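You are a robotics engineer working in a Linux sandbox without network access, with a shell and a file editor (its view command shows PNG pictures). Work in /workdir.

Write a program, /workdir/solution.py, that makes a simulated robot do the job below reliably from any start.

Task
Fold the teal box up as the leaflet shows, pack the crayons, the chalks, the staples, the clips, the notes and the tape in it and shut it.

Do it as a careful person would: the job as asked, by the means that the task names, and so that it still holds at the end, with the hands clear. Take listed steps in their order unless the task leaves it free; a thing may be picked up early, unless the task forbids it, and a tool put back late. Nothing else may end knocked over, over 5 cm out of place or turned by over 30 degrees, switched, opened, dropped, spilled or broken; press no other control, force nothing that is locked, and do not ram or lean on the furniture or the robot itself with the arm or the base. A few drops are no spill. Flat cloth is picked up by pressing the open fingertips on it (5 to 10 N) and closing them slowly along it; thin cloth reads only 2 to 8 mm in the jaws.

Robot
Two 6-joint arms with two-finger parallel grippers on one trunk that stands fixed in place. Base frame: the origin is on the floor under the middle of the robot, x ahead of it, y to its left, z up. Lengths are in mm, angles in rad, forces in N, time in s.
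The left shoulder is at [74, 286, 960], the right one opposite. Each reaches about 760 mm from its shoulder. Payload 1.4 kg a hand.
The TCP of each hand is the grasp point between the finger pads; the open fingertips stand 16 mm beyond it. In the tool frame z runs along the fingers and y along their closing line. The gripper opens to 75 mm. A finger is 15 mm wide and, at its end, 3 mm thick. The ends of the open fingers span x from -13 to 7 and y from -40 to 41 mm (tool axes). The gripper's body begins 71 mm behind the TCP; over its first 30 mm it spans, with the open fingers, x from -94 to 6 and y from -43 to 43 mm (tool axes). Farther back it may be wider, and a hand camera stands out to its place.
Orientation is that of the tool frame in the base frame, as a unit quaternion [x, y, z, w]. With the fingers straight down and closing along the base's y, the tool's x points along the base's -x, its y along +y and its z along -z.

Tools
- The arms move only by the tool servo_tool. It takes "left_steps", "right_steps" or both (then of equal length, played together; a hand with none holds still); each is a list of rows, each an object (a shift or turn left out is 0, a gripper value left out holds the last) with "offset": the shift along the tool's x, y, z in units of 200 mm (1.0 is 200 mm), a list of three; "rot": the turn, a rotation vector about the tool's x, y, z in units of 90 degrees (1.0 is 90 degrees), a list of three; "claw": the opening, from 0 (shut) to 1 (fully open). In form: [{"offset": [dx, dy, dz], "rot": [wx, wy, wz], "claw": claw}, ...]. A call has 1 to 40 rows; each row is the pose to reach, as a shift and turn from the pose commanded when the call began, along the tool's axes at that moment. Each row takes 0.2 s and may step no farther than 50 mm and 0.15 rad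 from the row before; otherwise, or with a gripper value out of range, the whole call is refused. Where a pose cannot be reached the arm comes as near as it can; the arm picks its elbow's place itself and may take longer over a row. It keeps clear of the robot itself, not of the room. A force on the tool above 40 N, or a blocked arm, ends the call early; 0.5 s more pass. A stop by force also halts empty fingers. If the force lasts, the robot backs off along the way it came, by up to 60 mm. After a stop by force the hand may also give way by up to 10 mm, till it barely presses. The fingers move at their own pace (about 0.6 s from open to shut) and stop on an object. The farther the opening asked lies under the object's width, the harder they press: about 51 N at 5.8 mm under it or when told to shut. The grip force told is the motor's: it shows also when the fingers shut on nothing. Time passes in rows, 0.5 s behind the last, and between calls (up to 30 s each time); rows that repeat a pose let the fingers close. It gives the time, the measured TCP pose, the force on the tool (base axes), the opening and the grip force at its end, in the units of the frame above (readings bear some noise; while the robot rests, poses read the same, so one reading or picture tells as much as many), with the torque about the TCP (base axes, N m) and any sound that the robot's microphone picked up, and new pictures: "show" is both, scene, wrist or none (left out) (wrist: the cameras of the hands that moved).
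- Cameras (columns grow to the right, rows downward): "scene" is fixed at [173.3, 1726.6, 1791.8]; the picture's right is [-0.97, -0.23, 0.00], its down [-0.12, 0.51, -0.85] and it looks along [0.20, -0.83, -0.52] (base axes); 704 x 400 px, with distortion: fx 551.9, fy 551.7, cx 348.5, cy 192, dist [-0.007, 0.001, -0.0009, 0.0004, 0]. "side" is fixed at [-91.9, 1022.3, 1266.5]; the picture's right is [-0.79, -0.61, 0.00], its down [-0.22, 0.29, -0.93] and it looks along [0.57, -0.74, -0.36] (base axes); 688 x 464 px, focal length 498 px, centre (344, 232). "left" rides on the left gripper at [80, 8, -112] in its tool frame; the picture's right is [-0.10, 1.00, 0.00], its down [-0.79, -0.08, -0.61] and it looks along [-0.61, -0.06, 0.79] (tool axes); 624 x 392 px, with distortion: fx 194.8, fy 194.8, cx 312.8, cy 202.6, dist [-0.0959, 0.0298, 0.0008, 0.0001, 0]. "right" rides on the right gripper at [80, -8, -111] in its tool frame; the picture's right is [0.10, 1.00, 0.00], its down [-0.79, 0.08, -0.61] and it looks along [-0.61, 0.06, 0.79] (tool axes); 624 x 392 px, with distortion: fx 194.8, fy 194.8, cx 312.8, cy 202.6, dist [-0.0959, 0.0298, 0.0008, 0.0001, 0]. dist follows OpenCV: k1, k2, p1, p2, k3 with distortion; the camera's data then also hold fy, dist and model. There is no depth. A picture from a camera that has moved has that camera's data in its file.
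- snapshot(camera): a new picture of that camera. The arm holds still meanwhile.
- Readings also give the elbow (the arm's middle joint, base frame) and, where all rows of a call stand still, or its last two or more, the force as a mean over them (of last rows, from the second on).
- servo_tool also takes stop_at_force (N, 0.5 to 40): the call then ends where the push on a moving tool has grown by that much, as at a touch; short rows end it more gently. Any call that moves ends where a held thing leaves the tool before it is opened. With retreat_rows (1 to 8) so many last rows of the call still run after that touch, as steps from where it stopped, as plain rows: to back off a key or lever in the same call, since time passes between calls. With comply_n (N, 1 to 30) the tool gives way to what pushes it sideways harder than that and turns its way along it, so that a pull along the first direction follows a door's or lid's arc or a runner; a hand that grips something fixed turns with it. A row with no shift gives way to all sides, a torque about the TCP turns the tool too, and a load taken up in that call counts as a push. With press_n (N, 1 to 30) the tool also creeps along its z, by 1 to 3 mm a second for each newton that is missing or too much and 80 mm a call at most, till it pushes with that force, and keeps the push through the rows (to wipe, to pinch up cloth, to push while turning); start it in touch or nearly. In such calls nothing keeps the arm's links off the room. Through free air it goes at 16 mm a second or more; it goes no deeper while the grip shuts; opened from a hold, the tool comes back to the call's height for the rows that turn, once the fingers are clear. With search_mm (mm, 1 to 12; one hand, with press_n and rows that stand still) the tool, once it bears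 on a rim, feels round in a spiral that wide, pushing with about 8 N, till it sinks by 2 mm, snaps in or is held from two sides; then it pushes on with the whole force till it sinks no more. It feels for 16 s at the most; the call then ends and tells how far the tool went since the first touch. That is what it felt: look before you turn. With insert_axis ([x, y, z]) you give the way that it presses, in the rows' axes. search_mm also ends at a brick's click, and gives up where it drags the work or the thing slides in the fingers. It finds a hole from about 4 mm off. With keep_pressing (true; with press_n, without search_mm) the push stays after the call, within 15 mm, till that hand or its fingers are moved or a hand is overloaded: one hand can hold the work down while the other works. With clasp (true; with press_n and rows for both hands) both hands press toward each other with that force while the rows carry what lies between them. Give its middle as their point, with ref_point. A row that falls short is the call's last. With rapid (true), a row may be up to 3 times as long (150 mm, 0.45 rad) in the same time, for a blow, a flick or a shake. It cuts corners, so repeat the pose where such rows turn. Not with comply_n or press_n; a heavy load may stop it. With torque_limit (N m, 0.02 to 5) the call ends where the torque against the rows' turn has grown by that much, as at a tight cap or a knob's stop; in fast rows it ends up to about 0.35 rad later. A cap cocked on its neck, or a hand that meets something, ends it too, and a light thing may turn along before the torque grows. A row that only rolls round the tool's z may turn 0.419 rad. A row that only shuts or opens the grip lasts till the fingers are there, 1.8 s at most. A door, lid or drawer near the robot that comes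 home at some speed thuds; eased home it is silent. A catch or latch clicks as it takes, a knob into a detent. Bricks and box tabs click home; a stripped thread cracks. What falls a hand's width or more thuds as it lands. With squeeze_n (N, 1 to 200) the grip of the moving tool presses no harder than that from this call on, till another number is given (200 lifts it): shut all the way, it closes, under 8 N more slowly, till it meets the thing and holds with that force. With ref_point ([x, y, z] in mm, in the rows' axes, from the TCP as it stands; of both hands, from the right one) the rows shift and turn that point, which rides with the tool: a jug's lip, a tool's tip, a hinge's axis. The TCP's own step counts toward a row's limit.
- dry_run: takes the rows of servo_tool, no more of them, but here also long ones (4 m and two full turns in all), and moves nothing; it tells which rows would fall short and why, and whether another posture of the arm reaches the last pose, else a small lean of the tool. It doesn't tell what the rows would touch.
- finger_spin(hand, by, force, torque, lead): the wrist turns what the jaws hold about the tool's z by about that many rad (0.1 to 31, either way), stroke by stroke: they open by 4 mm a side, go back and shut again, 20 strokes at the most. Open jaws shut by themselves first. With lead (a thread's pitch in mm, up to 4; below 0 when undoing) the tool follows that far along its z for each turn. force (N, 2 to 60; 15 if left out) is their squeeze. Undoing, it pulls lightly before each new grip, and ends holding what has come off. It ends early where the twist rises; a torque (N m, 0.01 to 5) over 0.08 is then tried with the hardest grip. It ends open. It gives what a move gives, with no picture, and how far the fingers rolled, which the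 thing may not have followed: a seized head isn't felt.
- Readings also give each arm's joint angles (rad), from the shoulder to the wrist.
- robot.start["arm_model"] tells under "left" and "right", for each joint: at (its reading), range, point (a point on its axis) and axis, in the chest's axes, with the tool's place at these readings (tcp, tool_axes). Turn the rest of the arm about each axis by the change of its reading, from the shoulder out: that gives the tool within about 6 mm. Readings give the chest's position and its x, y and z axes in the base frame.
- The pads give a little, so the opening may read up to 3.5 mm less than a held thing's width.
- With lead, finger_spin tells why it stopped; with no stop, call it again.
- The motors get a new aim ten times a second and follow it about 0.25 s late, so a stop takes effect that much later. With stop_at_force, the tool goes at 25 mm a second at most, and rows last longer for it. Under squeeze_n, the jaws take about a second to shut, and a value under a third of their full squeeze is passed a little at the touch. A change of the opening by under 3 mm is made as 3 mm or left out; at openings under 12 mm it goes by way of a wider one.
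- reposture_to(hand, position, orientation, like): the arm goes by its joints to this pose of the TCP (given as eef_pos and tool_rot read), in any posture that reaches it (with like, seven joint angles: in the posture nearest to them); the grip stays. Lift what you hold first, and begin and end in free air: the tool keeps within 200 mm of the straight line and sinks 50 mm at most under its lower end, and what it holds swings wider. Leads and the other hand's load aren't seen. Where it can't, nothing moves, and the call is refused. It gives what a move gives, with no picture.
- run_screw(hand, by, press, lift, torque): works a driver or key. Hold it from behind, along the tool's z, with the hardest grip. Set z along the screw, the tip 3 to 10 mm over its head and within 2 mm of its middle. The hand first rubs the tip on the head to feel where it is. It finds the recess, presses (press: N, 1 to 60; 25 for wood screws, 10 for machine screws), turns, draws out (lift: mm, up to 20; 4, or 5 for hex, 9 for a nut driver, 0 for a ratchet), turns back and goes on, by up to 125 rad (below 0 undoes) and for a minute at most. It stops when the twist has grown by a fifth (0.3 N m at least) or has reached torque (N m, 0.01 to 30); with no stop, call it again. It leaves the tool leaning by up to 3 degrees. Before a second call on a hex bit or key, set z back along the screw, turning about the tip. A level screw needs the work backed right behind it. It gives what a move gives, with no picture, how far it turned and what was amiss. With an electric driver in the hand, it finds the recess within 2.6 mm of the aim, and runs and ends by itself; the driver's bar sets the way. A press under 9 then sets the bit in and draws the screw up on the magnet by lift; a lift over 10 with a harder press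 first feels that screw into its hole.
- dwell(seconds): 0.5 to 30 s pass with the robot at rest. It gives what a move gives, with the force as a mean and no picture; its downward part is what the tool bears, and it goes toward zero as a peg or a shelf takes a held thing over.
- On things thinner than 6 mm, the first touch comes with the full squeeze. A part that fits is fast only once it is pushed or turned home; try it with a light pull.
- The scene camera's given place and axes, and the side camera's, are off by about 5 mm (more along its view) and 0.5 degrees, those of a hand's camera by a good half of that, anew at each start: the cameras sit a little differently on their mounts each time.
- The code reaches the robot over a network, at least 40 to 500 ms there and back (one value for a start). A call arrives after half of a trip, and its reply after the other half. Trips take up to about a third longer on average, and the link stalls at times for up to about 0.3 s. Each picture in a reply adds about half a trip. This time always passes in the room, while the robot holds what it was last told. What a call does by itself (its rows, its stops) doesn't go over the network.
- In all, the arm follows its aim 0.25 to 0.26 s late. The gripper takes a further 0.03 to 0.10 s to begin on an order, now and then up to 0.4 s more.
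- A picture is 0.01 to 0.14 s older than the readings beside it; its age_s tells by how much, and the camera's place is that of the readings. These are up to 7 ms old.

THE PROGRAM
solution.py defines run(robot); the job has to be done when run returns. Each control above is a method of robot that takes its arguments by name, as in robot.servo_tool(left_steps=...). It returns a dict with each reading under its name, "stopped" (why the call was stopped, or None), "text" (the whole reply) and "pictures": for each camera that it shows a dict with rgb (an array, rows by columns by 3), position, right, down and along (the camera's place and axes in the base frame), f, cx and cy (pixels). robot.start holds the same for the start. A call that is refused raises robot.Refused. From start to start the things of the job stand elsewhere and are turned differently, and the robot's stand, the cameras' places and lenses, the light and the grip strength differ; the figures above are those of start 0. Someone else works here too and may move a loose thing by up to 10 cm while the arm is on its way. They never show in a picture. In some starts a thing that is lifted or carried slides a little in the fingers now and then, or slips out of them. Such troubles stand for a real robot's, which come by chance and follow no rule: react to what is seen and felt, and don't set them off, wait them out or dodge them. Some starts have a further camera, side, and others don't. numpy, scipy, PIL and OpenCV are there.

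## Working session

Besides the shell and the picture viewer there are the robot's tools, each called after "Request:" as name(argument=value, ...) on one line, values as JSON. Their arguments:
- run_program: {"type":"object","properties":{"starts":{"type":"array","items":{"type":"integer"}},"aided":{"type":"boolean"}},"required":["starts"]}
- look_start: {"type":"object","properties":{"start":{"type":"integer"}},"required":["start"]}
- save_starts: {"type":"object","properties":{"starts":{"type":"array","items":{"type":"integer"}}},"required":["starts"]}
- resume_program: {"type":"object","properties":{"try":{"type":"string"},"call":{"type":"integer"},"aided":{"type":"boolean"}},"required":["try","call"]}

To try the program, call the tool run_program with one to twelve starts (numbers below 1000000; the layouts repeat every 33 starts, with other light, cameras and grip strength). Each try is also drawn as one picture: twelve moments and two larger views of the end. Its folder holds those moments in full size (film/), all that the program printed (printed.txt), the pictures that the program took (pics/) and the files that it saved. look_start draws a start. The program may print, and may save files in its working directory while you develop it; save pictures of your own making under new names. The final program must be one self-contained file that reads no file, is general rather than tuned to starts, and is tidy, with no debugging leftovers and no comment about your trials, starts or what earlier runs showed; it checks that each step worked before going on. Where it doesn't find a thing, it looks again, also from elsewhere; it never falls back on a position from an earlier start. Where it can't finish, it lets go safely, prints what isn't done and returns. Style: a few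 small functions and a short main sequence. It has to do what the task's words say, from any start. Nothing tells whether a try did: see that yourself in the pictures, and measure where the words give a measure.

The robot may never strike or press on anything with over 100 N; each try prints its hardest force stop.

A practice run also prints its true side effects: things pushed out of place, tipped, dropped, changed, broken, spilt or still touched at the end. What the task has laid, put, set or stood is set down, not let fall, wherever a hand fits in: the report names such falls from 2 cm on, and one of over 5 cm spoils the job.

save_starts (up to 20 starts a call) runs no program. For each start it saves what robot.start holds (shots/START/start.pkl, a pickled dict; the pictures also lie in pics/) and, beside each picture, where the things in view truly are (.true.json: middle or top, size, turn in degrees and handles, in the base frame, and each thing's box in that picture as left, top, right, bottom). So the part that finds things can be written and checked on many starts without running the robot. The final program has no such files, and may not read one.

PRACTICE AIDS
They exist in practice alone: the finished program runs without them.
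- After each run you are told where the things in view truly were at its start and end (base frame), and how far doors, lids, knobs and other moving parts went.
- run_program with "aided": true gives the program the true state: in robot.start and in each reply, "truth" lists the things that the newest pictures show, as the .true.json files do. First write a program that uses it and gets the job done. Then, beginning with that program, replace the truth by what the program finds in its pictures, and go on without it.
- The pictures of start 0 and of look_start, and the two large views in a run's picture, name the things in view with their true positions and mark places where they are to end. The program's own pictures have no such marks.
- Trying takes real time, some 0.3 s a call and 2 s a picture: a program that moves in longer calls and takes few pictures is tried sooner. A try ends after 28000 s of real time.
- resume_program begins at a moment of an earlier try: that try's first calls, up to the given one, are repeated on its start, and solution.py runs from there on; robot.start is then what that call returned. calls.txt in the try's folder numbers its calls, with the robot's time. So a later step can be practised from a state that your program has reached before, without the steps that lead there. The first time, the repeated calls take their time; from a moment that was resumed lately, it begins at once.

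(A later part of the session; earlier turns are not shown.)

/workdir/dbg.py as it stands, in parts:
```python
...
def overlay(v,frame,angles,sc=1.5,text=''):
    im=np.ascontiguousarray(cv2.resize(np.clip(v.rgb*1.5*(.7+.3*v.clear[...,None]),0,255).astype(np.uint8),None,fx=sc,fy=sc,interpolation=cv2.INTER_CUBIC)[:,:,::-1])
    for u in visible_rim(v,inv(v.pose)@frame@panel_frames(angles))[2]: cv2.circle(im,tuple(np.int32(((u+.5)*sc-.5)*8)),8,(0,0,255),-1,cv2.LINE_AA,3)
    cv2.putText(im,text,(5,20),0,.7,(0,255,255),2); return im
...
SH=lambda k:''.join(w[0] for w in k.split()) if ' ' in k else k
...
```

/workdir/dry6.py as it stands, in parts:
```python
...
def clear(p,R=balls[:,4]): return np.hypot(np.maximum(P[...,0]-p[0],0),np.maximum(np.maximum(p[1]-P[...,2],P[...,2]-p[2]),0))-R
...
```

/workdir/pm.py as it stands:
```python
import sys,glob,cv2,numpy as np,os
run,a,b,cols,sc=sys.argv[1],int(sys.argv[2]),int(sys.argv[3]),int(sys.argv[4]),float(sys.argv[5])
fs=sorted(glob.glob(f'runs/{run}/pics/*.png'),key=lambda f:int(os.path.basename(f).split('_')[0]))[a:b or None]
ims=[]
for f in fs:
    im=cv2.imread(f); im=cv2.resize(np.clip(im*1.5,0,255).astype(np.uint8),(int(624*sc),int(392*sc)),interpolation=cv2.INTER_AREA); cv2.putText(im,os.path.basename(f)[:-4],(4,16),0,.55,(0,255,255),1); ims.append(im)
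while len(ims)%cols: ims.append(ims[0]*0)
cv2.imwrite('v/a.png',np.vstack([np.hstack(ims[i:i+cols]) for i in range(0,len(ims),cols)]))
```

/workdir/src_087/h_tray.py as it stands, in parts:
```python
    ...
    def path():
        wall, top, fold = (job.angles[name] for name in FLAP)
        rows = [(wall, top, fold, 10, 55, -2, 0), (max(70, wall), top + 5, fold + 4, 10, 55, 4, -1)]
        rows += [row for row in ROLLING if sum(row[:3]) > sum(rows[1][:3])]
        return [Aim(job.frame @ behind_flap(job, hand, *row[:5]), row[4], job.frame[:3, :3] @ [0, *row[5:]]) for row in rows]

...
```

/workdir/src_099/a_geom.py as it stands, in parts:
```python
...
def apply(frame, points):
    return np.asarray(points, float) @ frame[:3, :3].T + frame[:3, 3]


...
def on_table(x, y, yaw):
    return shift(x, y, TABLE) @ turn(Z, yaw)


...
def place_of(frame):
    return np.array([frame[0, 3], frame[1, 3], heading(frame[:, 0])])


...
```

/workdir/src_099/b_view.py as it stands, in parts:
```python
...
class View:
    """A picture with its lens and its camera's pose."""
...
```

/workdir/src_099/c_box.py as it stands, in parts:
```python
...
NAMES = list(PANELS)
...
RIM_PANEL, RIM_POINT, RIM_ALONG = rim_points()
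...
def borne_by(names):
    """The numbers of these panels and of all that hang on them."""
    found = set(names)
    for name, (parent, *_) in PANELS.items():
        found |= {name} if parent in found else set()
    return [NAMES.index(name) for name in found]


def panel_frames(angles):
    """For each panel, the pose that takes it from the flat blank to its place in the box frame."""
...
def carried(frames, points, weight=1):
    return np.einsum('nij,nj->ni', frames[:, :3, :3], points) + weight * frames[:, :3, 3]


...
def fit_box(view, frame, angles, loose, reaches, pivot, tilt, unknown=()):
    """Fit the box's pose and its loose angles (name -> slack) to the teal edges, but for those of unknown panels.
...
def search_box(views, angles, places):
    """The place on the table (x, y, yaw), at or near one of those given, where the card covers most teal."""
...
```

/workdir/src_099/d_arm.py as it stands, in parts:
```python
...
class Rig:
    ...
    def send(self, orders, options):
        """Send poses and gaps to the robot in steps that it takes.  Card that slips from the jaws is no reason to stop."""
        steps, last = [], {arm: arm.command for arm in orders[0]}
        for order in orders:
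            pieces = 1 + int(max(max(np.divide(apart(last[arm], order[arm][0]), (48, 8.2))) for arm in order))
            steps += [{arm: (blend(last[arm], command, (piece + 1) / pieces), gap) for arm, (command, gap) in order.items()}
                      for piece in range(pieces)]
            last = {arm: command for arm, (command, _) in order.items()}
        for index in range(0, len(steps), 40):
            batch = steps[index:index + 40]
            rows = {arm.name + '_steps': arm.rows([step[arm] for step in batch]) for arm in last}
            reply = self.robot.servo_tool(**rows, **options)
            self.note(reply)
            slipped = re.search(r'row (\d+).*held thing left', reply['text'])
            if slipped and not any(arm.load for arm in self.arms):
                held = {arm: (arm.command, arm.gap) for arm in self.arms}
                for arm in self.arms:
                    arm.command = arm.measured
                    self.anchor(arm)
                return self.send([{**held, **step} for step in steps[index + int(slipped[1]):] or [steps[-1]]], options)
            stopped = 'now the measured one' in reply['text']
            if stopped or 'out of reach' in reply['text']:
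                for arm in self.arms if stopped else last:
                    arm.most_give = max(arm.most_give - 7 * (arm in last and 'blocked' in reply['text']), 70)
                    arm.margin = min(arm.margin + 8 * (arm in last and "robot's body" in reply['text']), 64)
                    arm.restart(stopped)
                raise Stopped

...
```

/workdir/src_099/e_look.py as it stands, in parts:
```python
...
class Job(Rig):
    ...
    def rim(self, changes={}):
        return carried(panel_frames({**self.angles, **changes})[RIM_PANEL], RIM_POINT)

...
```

View /workdir/v/a.png

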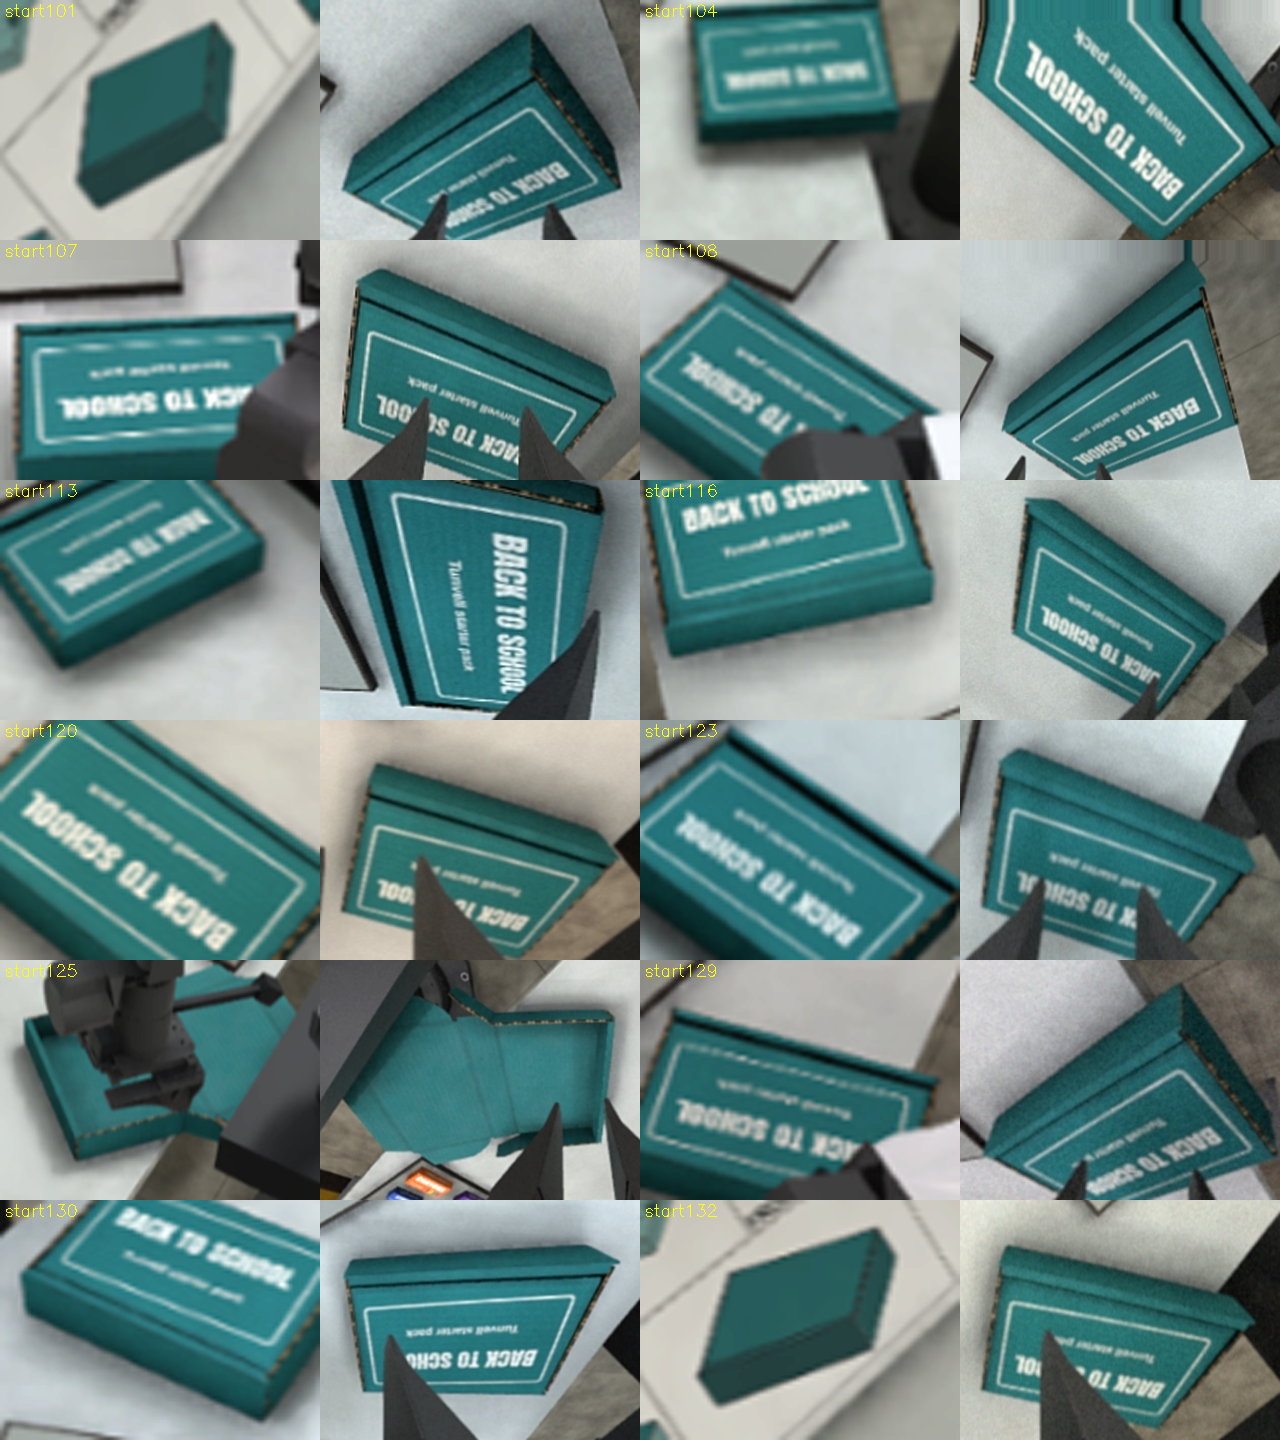

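```bash
cd /workdir; export OMP_NUM_THREADS=1 OPENBLAS_NUM_THREADS=1; cat runs/099_start125/pics/318_left.json | head -c 600; echo; python3 pm.py 099_start125 -32 -12 4 0.62; sed -n 225,292p runs/099_start125/calls.txt | tr '\n' ';' | sed 's/servo_tool/sv/g'
```

```text
{"position": [239.8, 230.0, 1050.3], "right": [0.4484, 0.8937, -0.0173], "down": [0.6836, -0.3304, 0.6507], "along": [0.5758, -0.3037, -0.7591], "f": 194.8, "cx": 312.8, "cy": 202.6, "fy": 194.8, "dist": [-0.0959, 0.0298, 0.0008, 0.0001, 0], "model": "radial", "age_s": 0.022}
225 529.6 s dwell;226 529.9 s snapshot;227 533.7 s sv;228 534.9 s dwell;229 535.2 s snapshot;230 544.9 s sv;231 551.7 s sv;232 553.0 s dwell;233 553.2 s snapshot;234 555.1 s sv;235 557.3 s sv;236 559.0 s sv;237 563.1 s sv;238 566.7 s sv;239 569.5 s sv;240 575.2 s sv;241 576.4 s dwell;242 576.7 s snapshot;243 581.0 s sv;244 582.3 s dwell;245 582.5 s snapshot;246 586.5 s sv;247 587.7 s dwell;248 588.0 s snapshot;249 591.4 s sv;250 592.7 s dwell;251 592.9 s snapshot;252 598.9 s sv;253 600.1 s dwell;254 600.4 s snapshot;255 604.2 s sv;256 605.5 s dwell;257 605.7 s snapshot;258 610.6 s sv;259 611.8 s dwell;260 612.1 s snapshot;261 615.0 s sv;262 616.3 s dwell;263 616.6 s snapshot;264 621.1 s sv;265 622.3 s dwell;266 622.6 s snapshot;267 627.2 s sv;268 628.5 s dwell;269 628.7 s snapshot;270 632.8 s sv;271 634.1 s dwell;272 634.4 s snapshot;273 641.8 s sv;274 643.0 s dwell;275 643.3 s snapshot;276 645.2 s sv;277 647.4 s sv;278 649.7 s sv;279 657.7 s sv;280 660.5 s sv;281 661.7 s dwell;282 662.0 s snapshot;283 664.8 s sv;284 672.4 s sv;285 673.6 s dwell;286 673.9 s snapshot;287 675.7 s sv;288 677.1 s sv;289 681.5 s sv;290 685.4 s sv;291 686.7 s dwell;292 686.9 s snapshot;
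```

View /workdir/v/a.png

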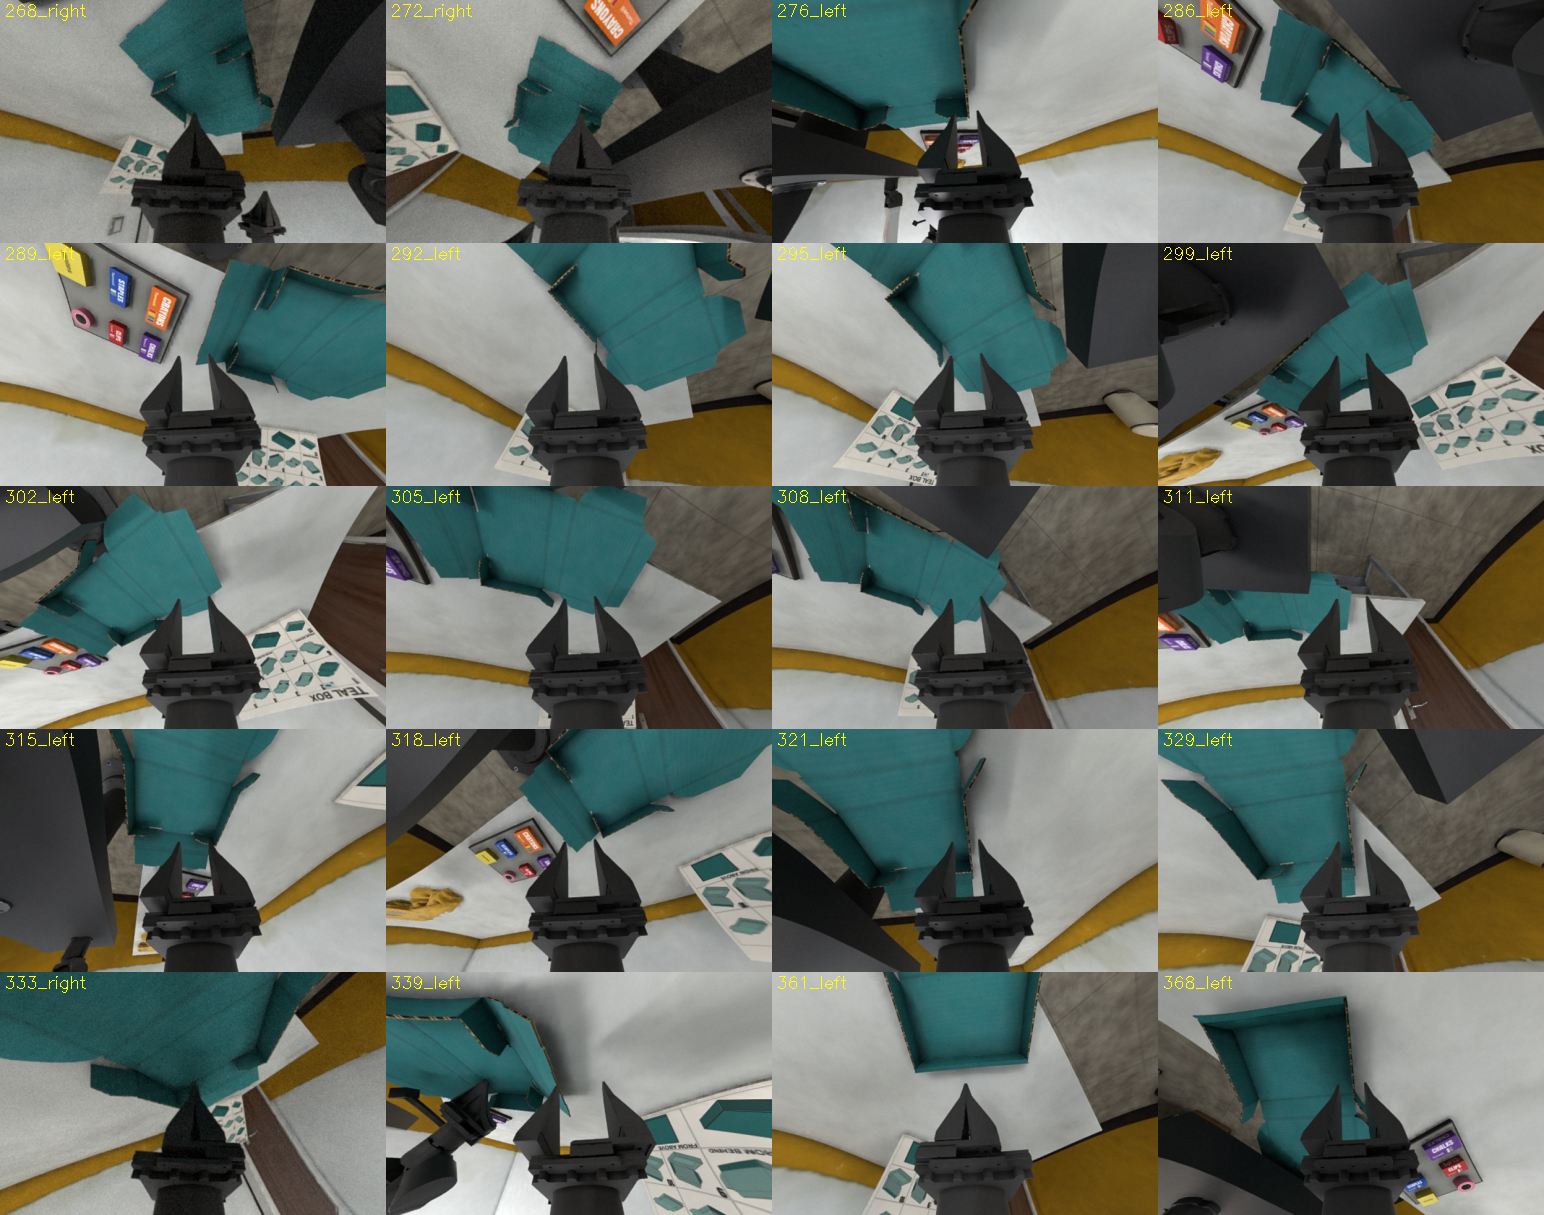

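```bash
cd /workdir; export OMP_NUM_THREADS=1 OPENBLAS_NUM_THREADS=1; cat > off.py <<'E'
from dbg import *
import json
def load(run,n):
    p=json.load(open(f'runs/{run}/pics/{n}.json')); p['rgb']=cv2.imread(f'runs/{run}/pics/{n}.png')[:,:,::-1]; return View(p)
def ang(**k):
    a=dict.fromkeys(NAMES,0.); inv_={SH(n):n for n in NAMES}; a.update({inv_[x]:float(v) for x,v in k.items()}); return a
if __name__=='__main__':
  ims=[]
  for n,fw in (('272_right',0),('289_left',34),('302_left',34),('305_left',34),('318_left',34),('295_left',34)):
    v=load('099_start125',n); v.clear[250:,200:460]=0; best=None
    for bw in (0,4,8,12,16):
        a=ang(fw=fw,bw=bw,ls=92,rs=92,lfe=98,rfe=98,lbe=-40,rbe=-40)
        pl,c=search_box([v],a,list(itertools.product(range(220,400,30),range(200,460,30),range(-30,31,10))))
        f,a2,sp,sh=fit_box(v,on_table(*pl),a,{'back wall':3,'front wall':4,'left back ear':4,'right back ear':4},(24,16,8,4,2),np.zeros(3),4)
        if best is None or sh>best[0]: best=sh,f,a2
    sh,f,a=best; rim=apply(f,carried(panel_frames(a)[RIM_PANEL],RIM_POINT)); lid=np.isin(RIM_PANEL,borne_by(['lid']))
    print(n,round(sh,2),place_of(f),'bw',round(a['back wall'],1),'nearest lid point',rim[lid][rim[lid,0].argmin()]); ims.append(overlay(v,f,a,.8,n))
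  cv2.imwrite('v/a.png',np.vstack([np.hstack(ims[:3]),np.hstack(ims[3:])]))
E
python3 off.py
```

```text
272_right 0.8 [296.6 298.4   7.4] bw 0.2 nearest lid point [129.3 510.5 787.5]
289_left 0.78 [304.7 262.6   6.9] bw 10.3 nearest lid point [140.2 475.6 769.9]
302_left 0.71 [319.1 259.7   7.1] bw 7.8 nearest lid point [152.9 472.5 770.4]
305_left 0.91 [316.8 259.1   6.9] bw 9.1 nearest lid point [151.4 472.2 769.3]
318_left 0.92 [304.5 260.    7. ] bw 9.7 nearest lid point [138.8 472.7 765.2]
295_left 0.74 [307.2 265.6   5.8] bw 9.5 nearest lid point [145.1 482.5 762. ]
```

View /workdir/v/a.png

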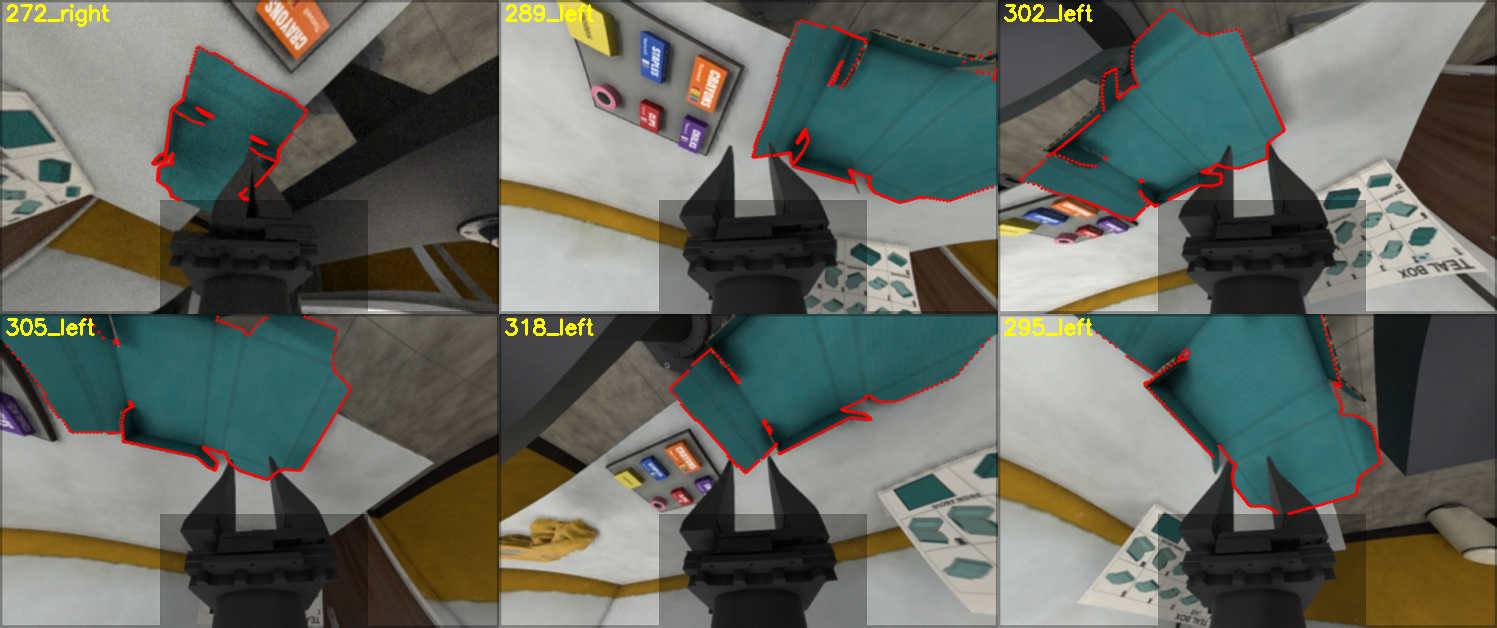

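```bash
cd /workdir; cat > pm2.py <<'E'
import sys,glob,cv2,numpy as np,os
run,a,b,st,cols,sc=sys.argv[1],*map(int,sys.argv[2:6]),float(sys.argv[6])
fs=sorted(glob.glob(f'runs/{run}/pics/*.png'),key=lambda f:int(os.path.basename(f).split('_')[0])); print(len(fs)); fs=fs[a:b or None:st]
ims=[]
for f in fs:
    im=cv2.imread(f); im=cv2.resize(np.clip(im*1.5,0,255).astype(np.uint8),(int(624*sc),int(392*sc)),interpolation=cv2.INTER_AREA); cv2.putText(im,os.path.basename(f)[:-4].replace('_left','l').replace('_right','r'),(2,11),0,.4,(0,255,255),1); ims.append(im)
while len(ims)%cols: ims.append(ims[0]*0)
cv2.imwrite('v/a.png',np.vstack([np.hstack(ims[i:i+cols]) for i in range(0,len(ims),cols)]))
E
python3 pm2.py 099_start107 16 0 2 10 0.25
```

```text
218
```

View /workdir/v/a.png

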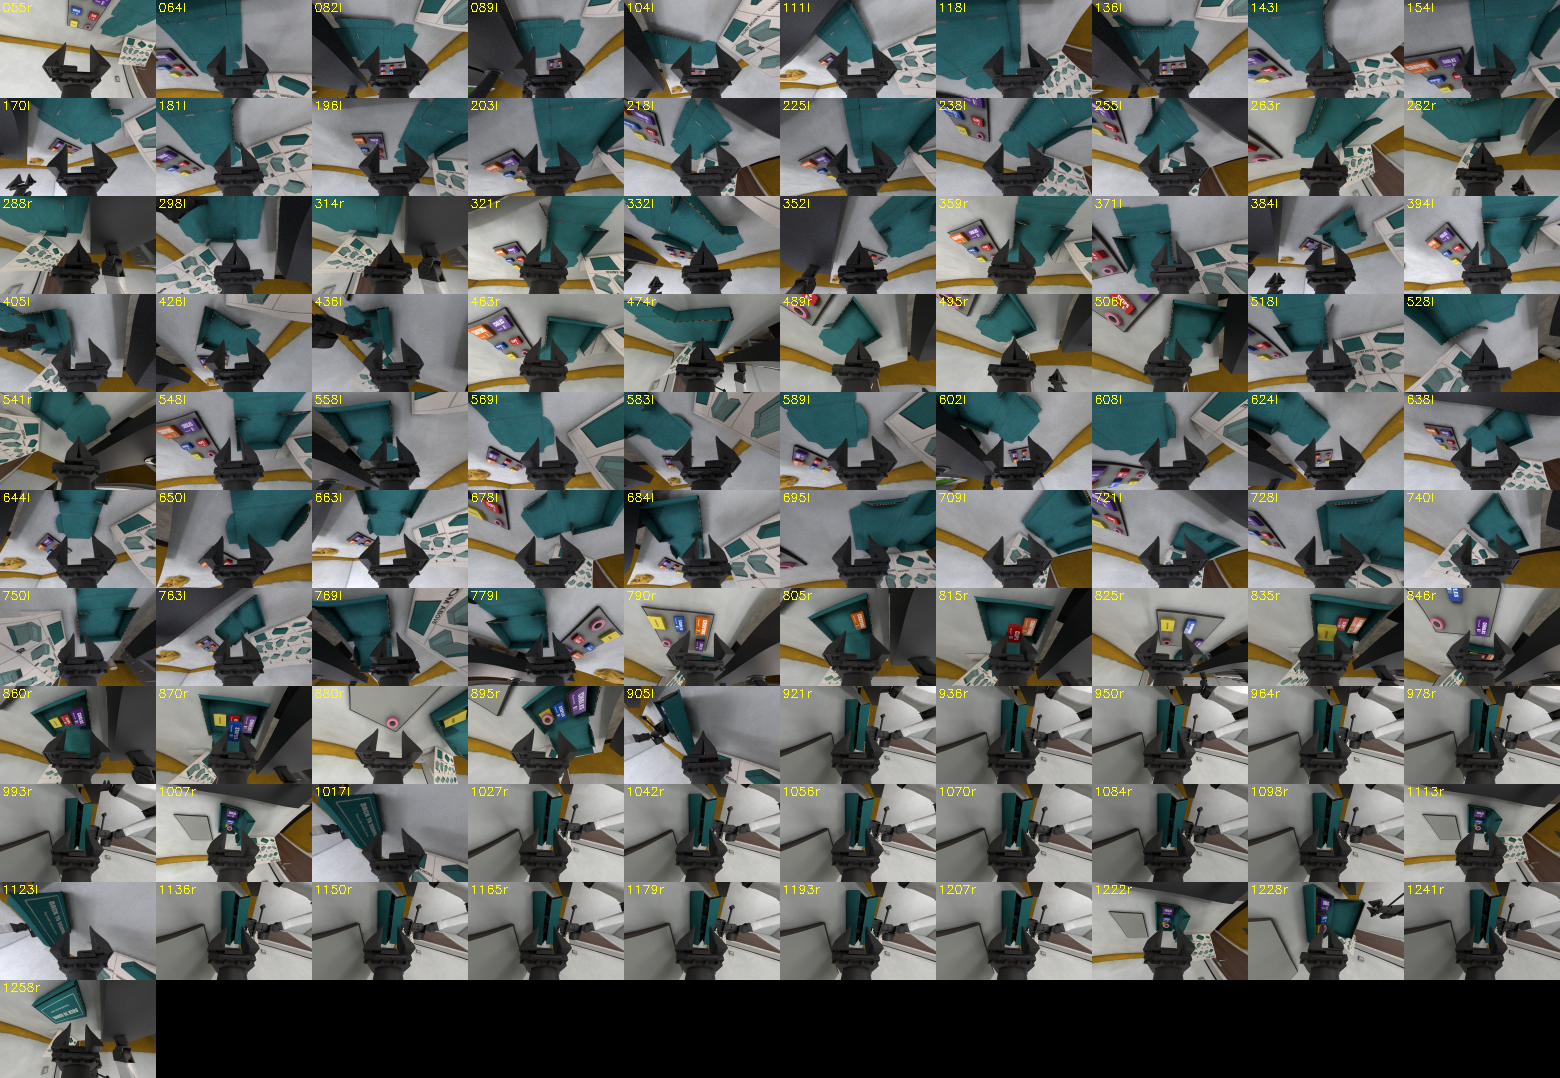

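```bash
cd /workdir; python3 - <<'E'
import cv2,numpy as np,glob,os
fs=sorted(glob.glob('runs/099_start107/pics/*.png'),key=lambda f:int(os.path.basename(f).split('_')[0]))
print([os.path.basename(f)[:-4] for f in fs[-62:]])
sel=[f for f in fs if int(os.path.basename(f).split('_')[0]) in range(910,945)]+[f for f in fs if int(os.path.basename(f).split('_')[0]) in range(1232,1256)]
ims=[]
for f in sel:
    im=cv2.imread(f)[20:330,200:440]; im=cv2.resize(np.clip(im*2.,0,255).astype(np.uint8),None,fx=1.5,fy=1.5,interpolation=cv2.INTER_CUBIC); cv2.putText(im,os.path.basename(f)[:-4],(2,14),0,.5,(0,255,255),1); ims.append(im)
while len(ims)%4: ims.append(ims[0]*0)
cv2.imwrite('v/a.png',np.vstack([np.hstack(ims[i:i+4]) for i in range(0,len(ims),4)]))
E
awk '$1>=840 && $1<=880' runs/099_start107/calls.txt | tr '\n' ';' | sed 's/servo_tool/sv/g'
```

```text
['860_right', '863_right', '870_right', '877_right', '880_right', '888_right', '895_right', '898_right', '905_left', '914_right', '921_right', '928_right', '936_right', '943_right', '950_right', '957_right', '964_right', '971_right', '978_right', '985_right', '993_right', '1004_right', '1007_right', '1010_right', '1017_left', '1023_right', '1027_right', '1034_right', '1042_right', '1049_right', '1056_right', '1063_right', '1070_right', '1077_right', '1084_right', '1091_right', '1098_right', '1110_right', '1113_right', '1116_right', '1123_left', '1129_right', '1136_right', '1143_right', '1150_right', '1158_right', '1165_right', '1172_right', '1179_right', '1186_right', '1193_right', '1200_right', '1207_right', '1219_right', '1222_right', '1225_right', '1228_right', '1235_left', '1241_right', '1249_right', '1258_right', '1261_right']
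840 1964.0 s sv;841 1966.4 s sv;842 1968.3 s sv;843 1970.9 s sv;844 1973.8 s sv;845 1974.9 s sv;846 1976.1 s dwell;847 1976.4 s snapshot;848 1980.6 s sv;849 1982.6 s sv;850 1987.1 s sv;851 1988.2 s sv;852 1989.6 s sv;853 1990.8 s dwell;854 1991.1 s snapshot;855 1995.3 s sv;856 1997.3 s sv;857 2001.7 s sv;858 2003.1 s sv;859 2004.6 s sv;860 2005.9 s dwell;861 2006.1 s snapshot;862 2010.0 s sv;863 2012.1 s sv;864 2016.7 s sv;865 2017.9 s sv;866 2019.3 s sv;867 2020.6 s dwell;868 2020.9 s snapshot;869 2024.8 s sv;870 2026.7 s sv;871 2031.2 s sv;872 2032.3 s sv;873 2033.7 s sv;874 2034.9 s dwell;875 2035.2 s snapshot;876 2038.9 s sv;877 2040.9 s sv;878 2045.4 s sv;879 2046.5 s sv;880 2047.9 s sv;
```

View /workdir/v/a.png

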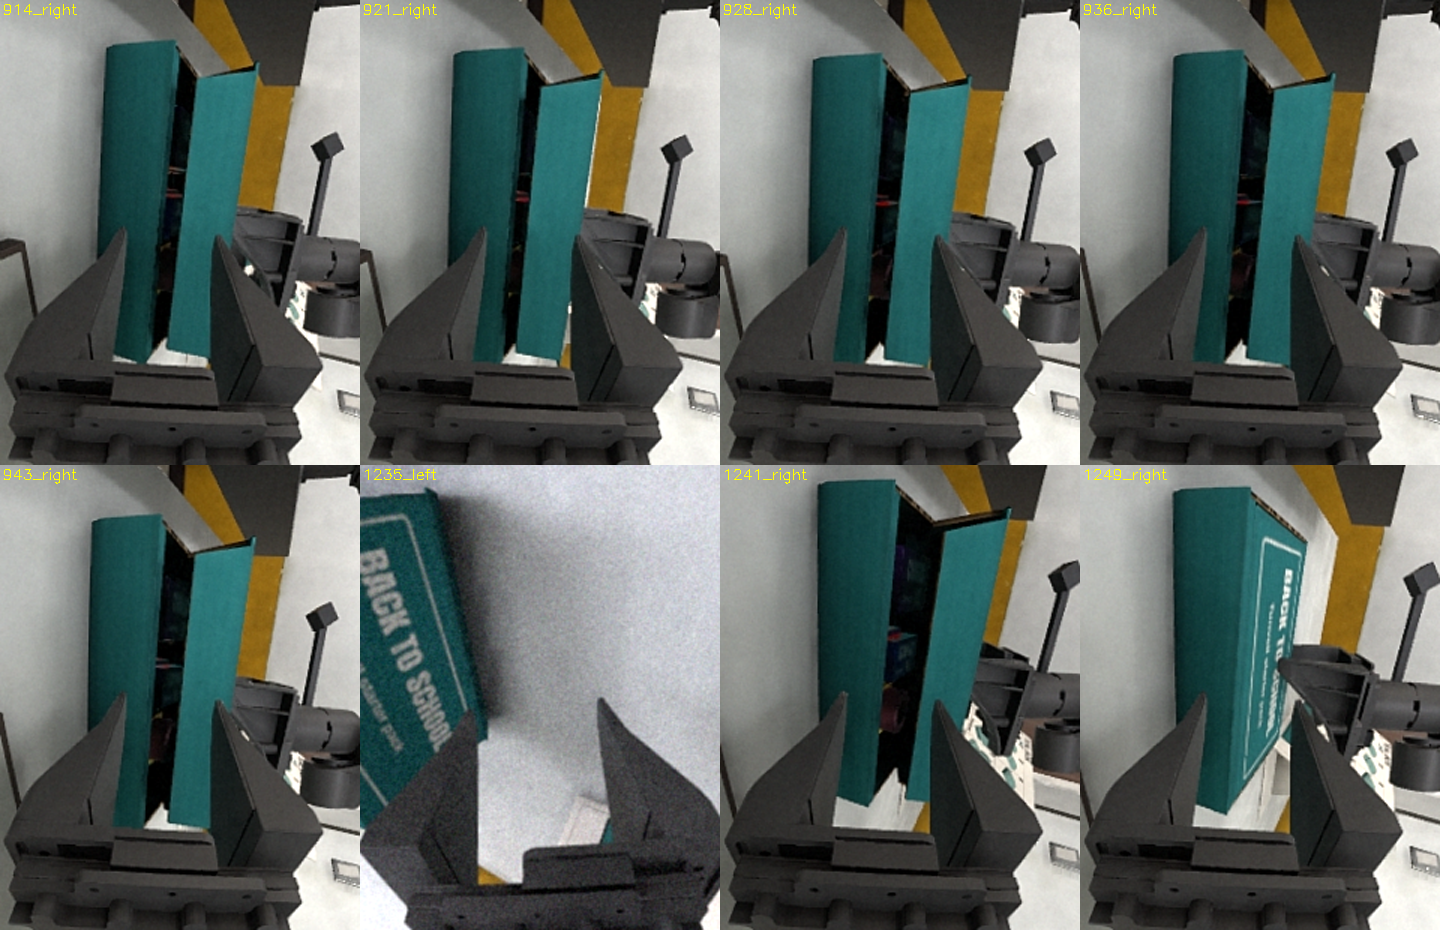

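```bash
cd /workdir; python3 - <<'E'
import cv2,numpy as np,glob,os,json
for d in sorted(glob.glob('runs/099_start*')):
    fs=sorted(glob.glob(d+'/pics/*.json'),key=lambda f:int(os.path.basename(f).split('_')[0])); out=[]
    for f in fs[-70:]:
        p=json.load(open(f))
        if p['along'][2]>-.45 and p['position'][2]<960: out.append(os.path.basename(f).split('_')[0])
    print(d,len(fs),len(out),out[:14])
E
python3 pm2.py 099_start116 16 0 2 10 0.25
```

```text
runs/099_start101 156 4 ['692', '865', '881', '889']
runs/099_start104 158 21 ['685', '731', '734', '741', '751', '754', '762', '773', '776', '783', '794', '797', '805', '816']
runs/099_start107 218 41 ['914', '921', '928', '936', '943', '950', '957', '964', '971', '978', '985', '993', '1010', '1023']
runs/099_start108 164 26 ['682', '708', '711', '718', '729', '732', '739', '750', '757', '764', '767', '774', '777', '785']
runs/099_start113 194 7 ['861', '928', '931', '938', '1010', '1026', '1034']
runs/099_start116 208 37 ['777', '780', '787', '856', '873', '877', '885', '889', '893', '901', '905', '913', '917', '921']
runs/099_start120 149 8 ['659', '742', '745', '752', '797', '817', '821', '830']
runs/099_start123 159 18 ['666', '693', '701', '704', '727', '734', '783', '790', '800', '807', '818', '821', '828', '838']
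runs/099_start125 82 6 ['206', '226', '249', '255', '276', '333']
runs/099_start129 182 21 ['696', '723', '726', '733', '762', '769', '806', '813', '864', '867', '874', '907', '910', '918']
runs/099_start130 148 4 ['661', '796', '813', '821']
runs/099_start132 153 4 ['699', '839', '855', '864']
208
```

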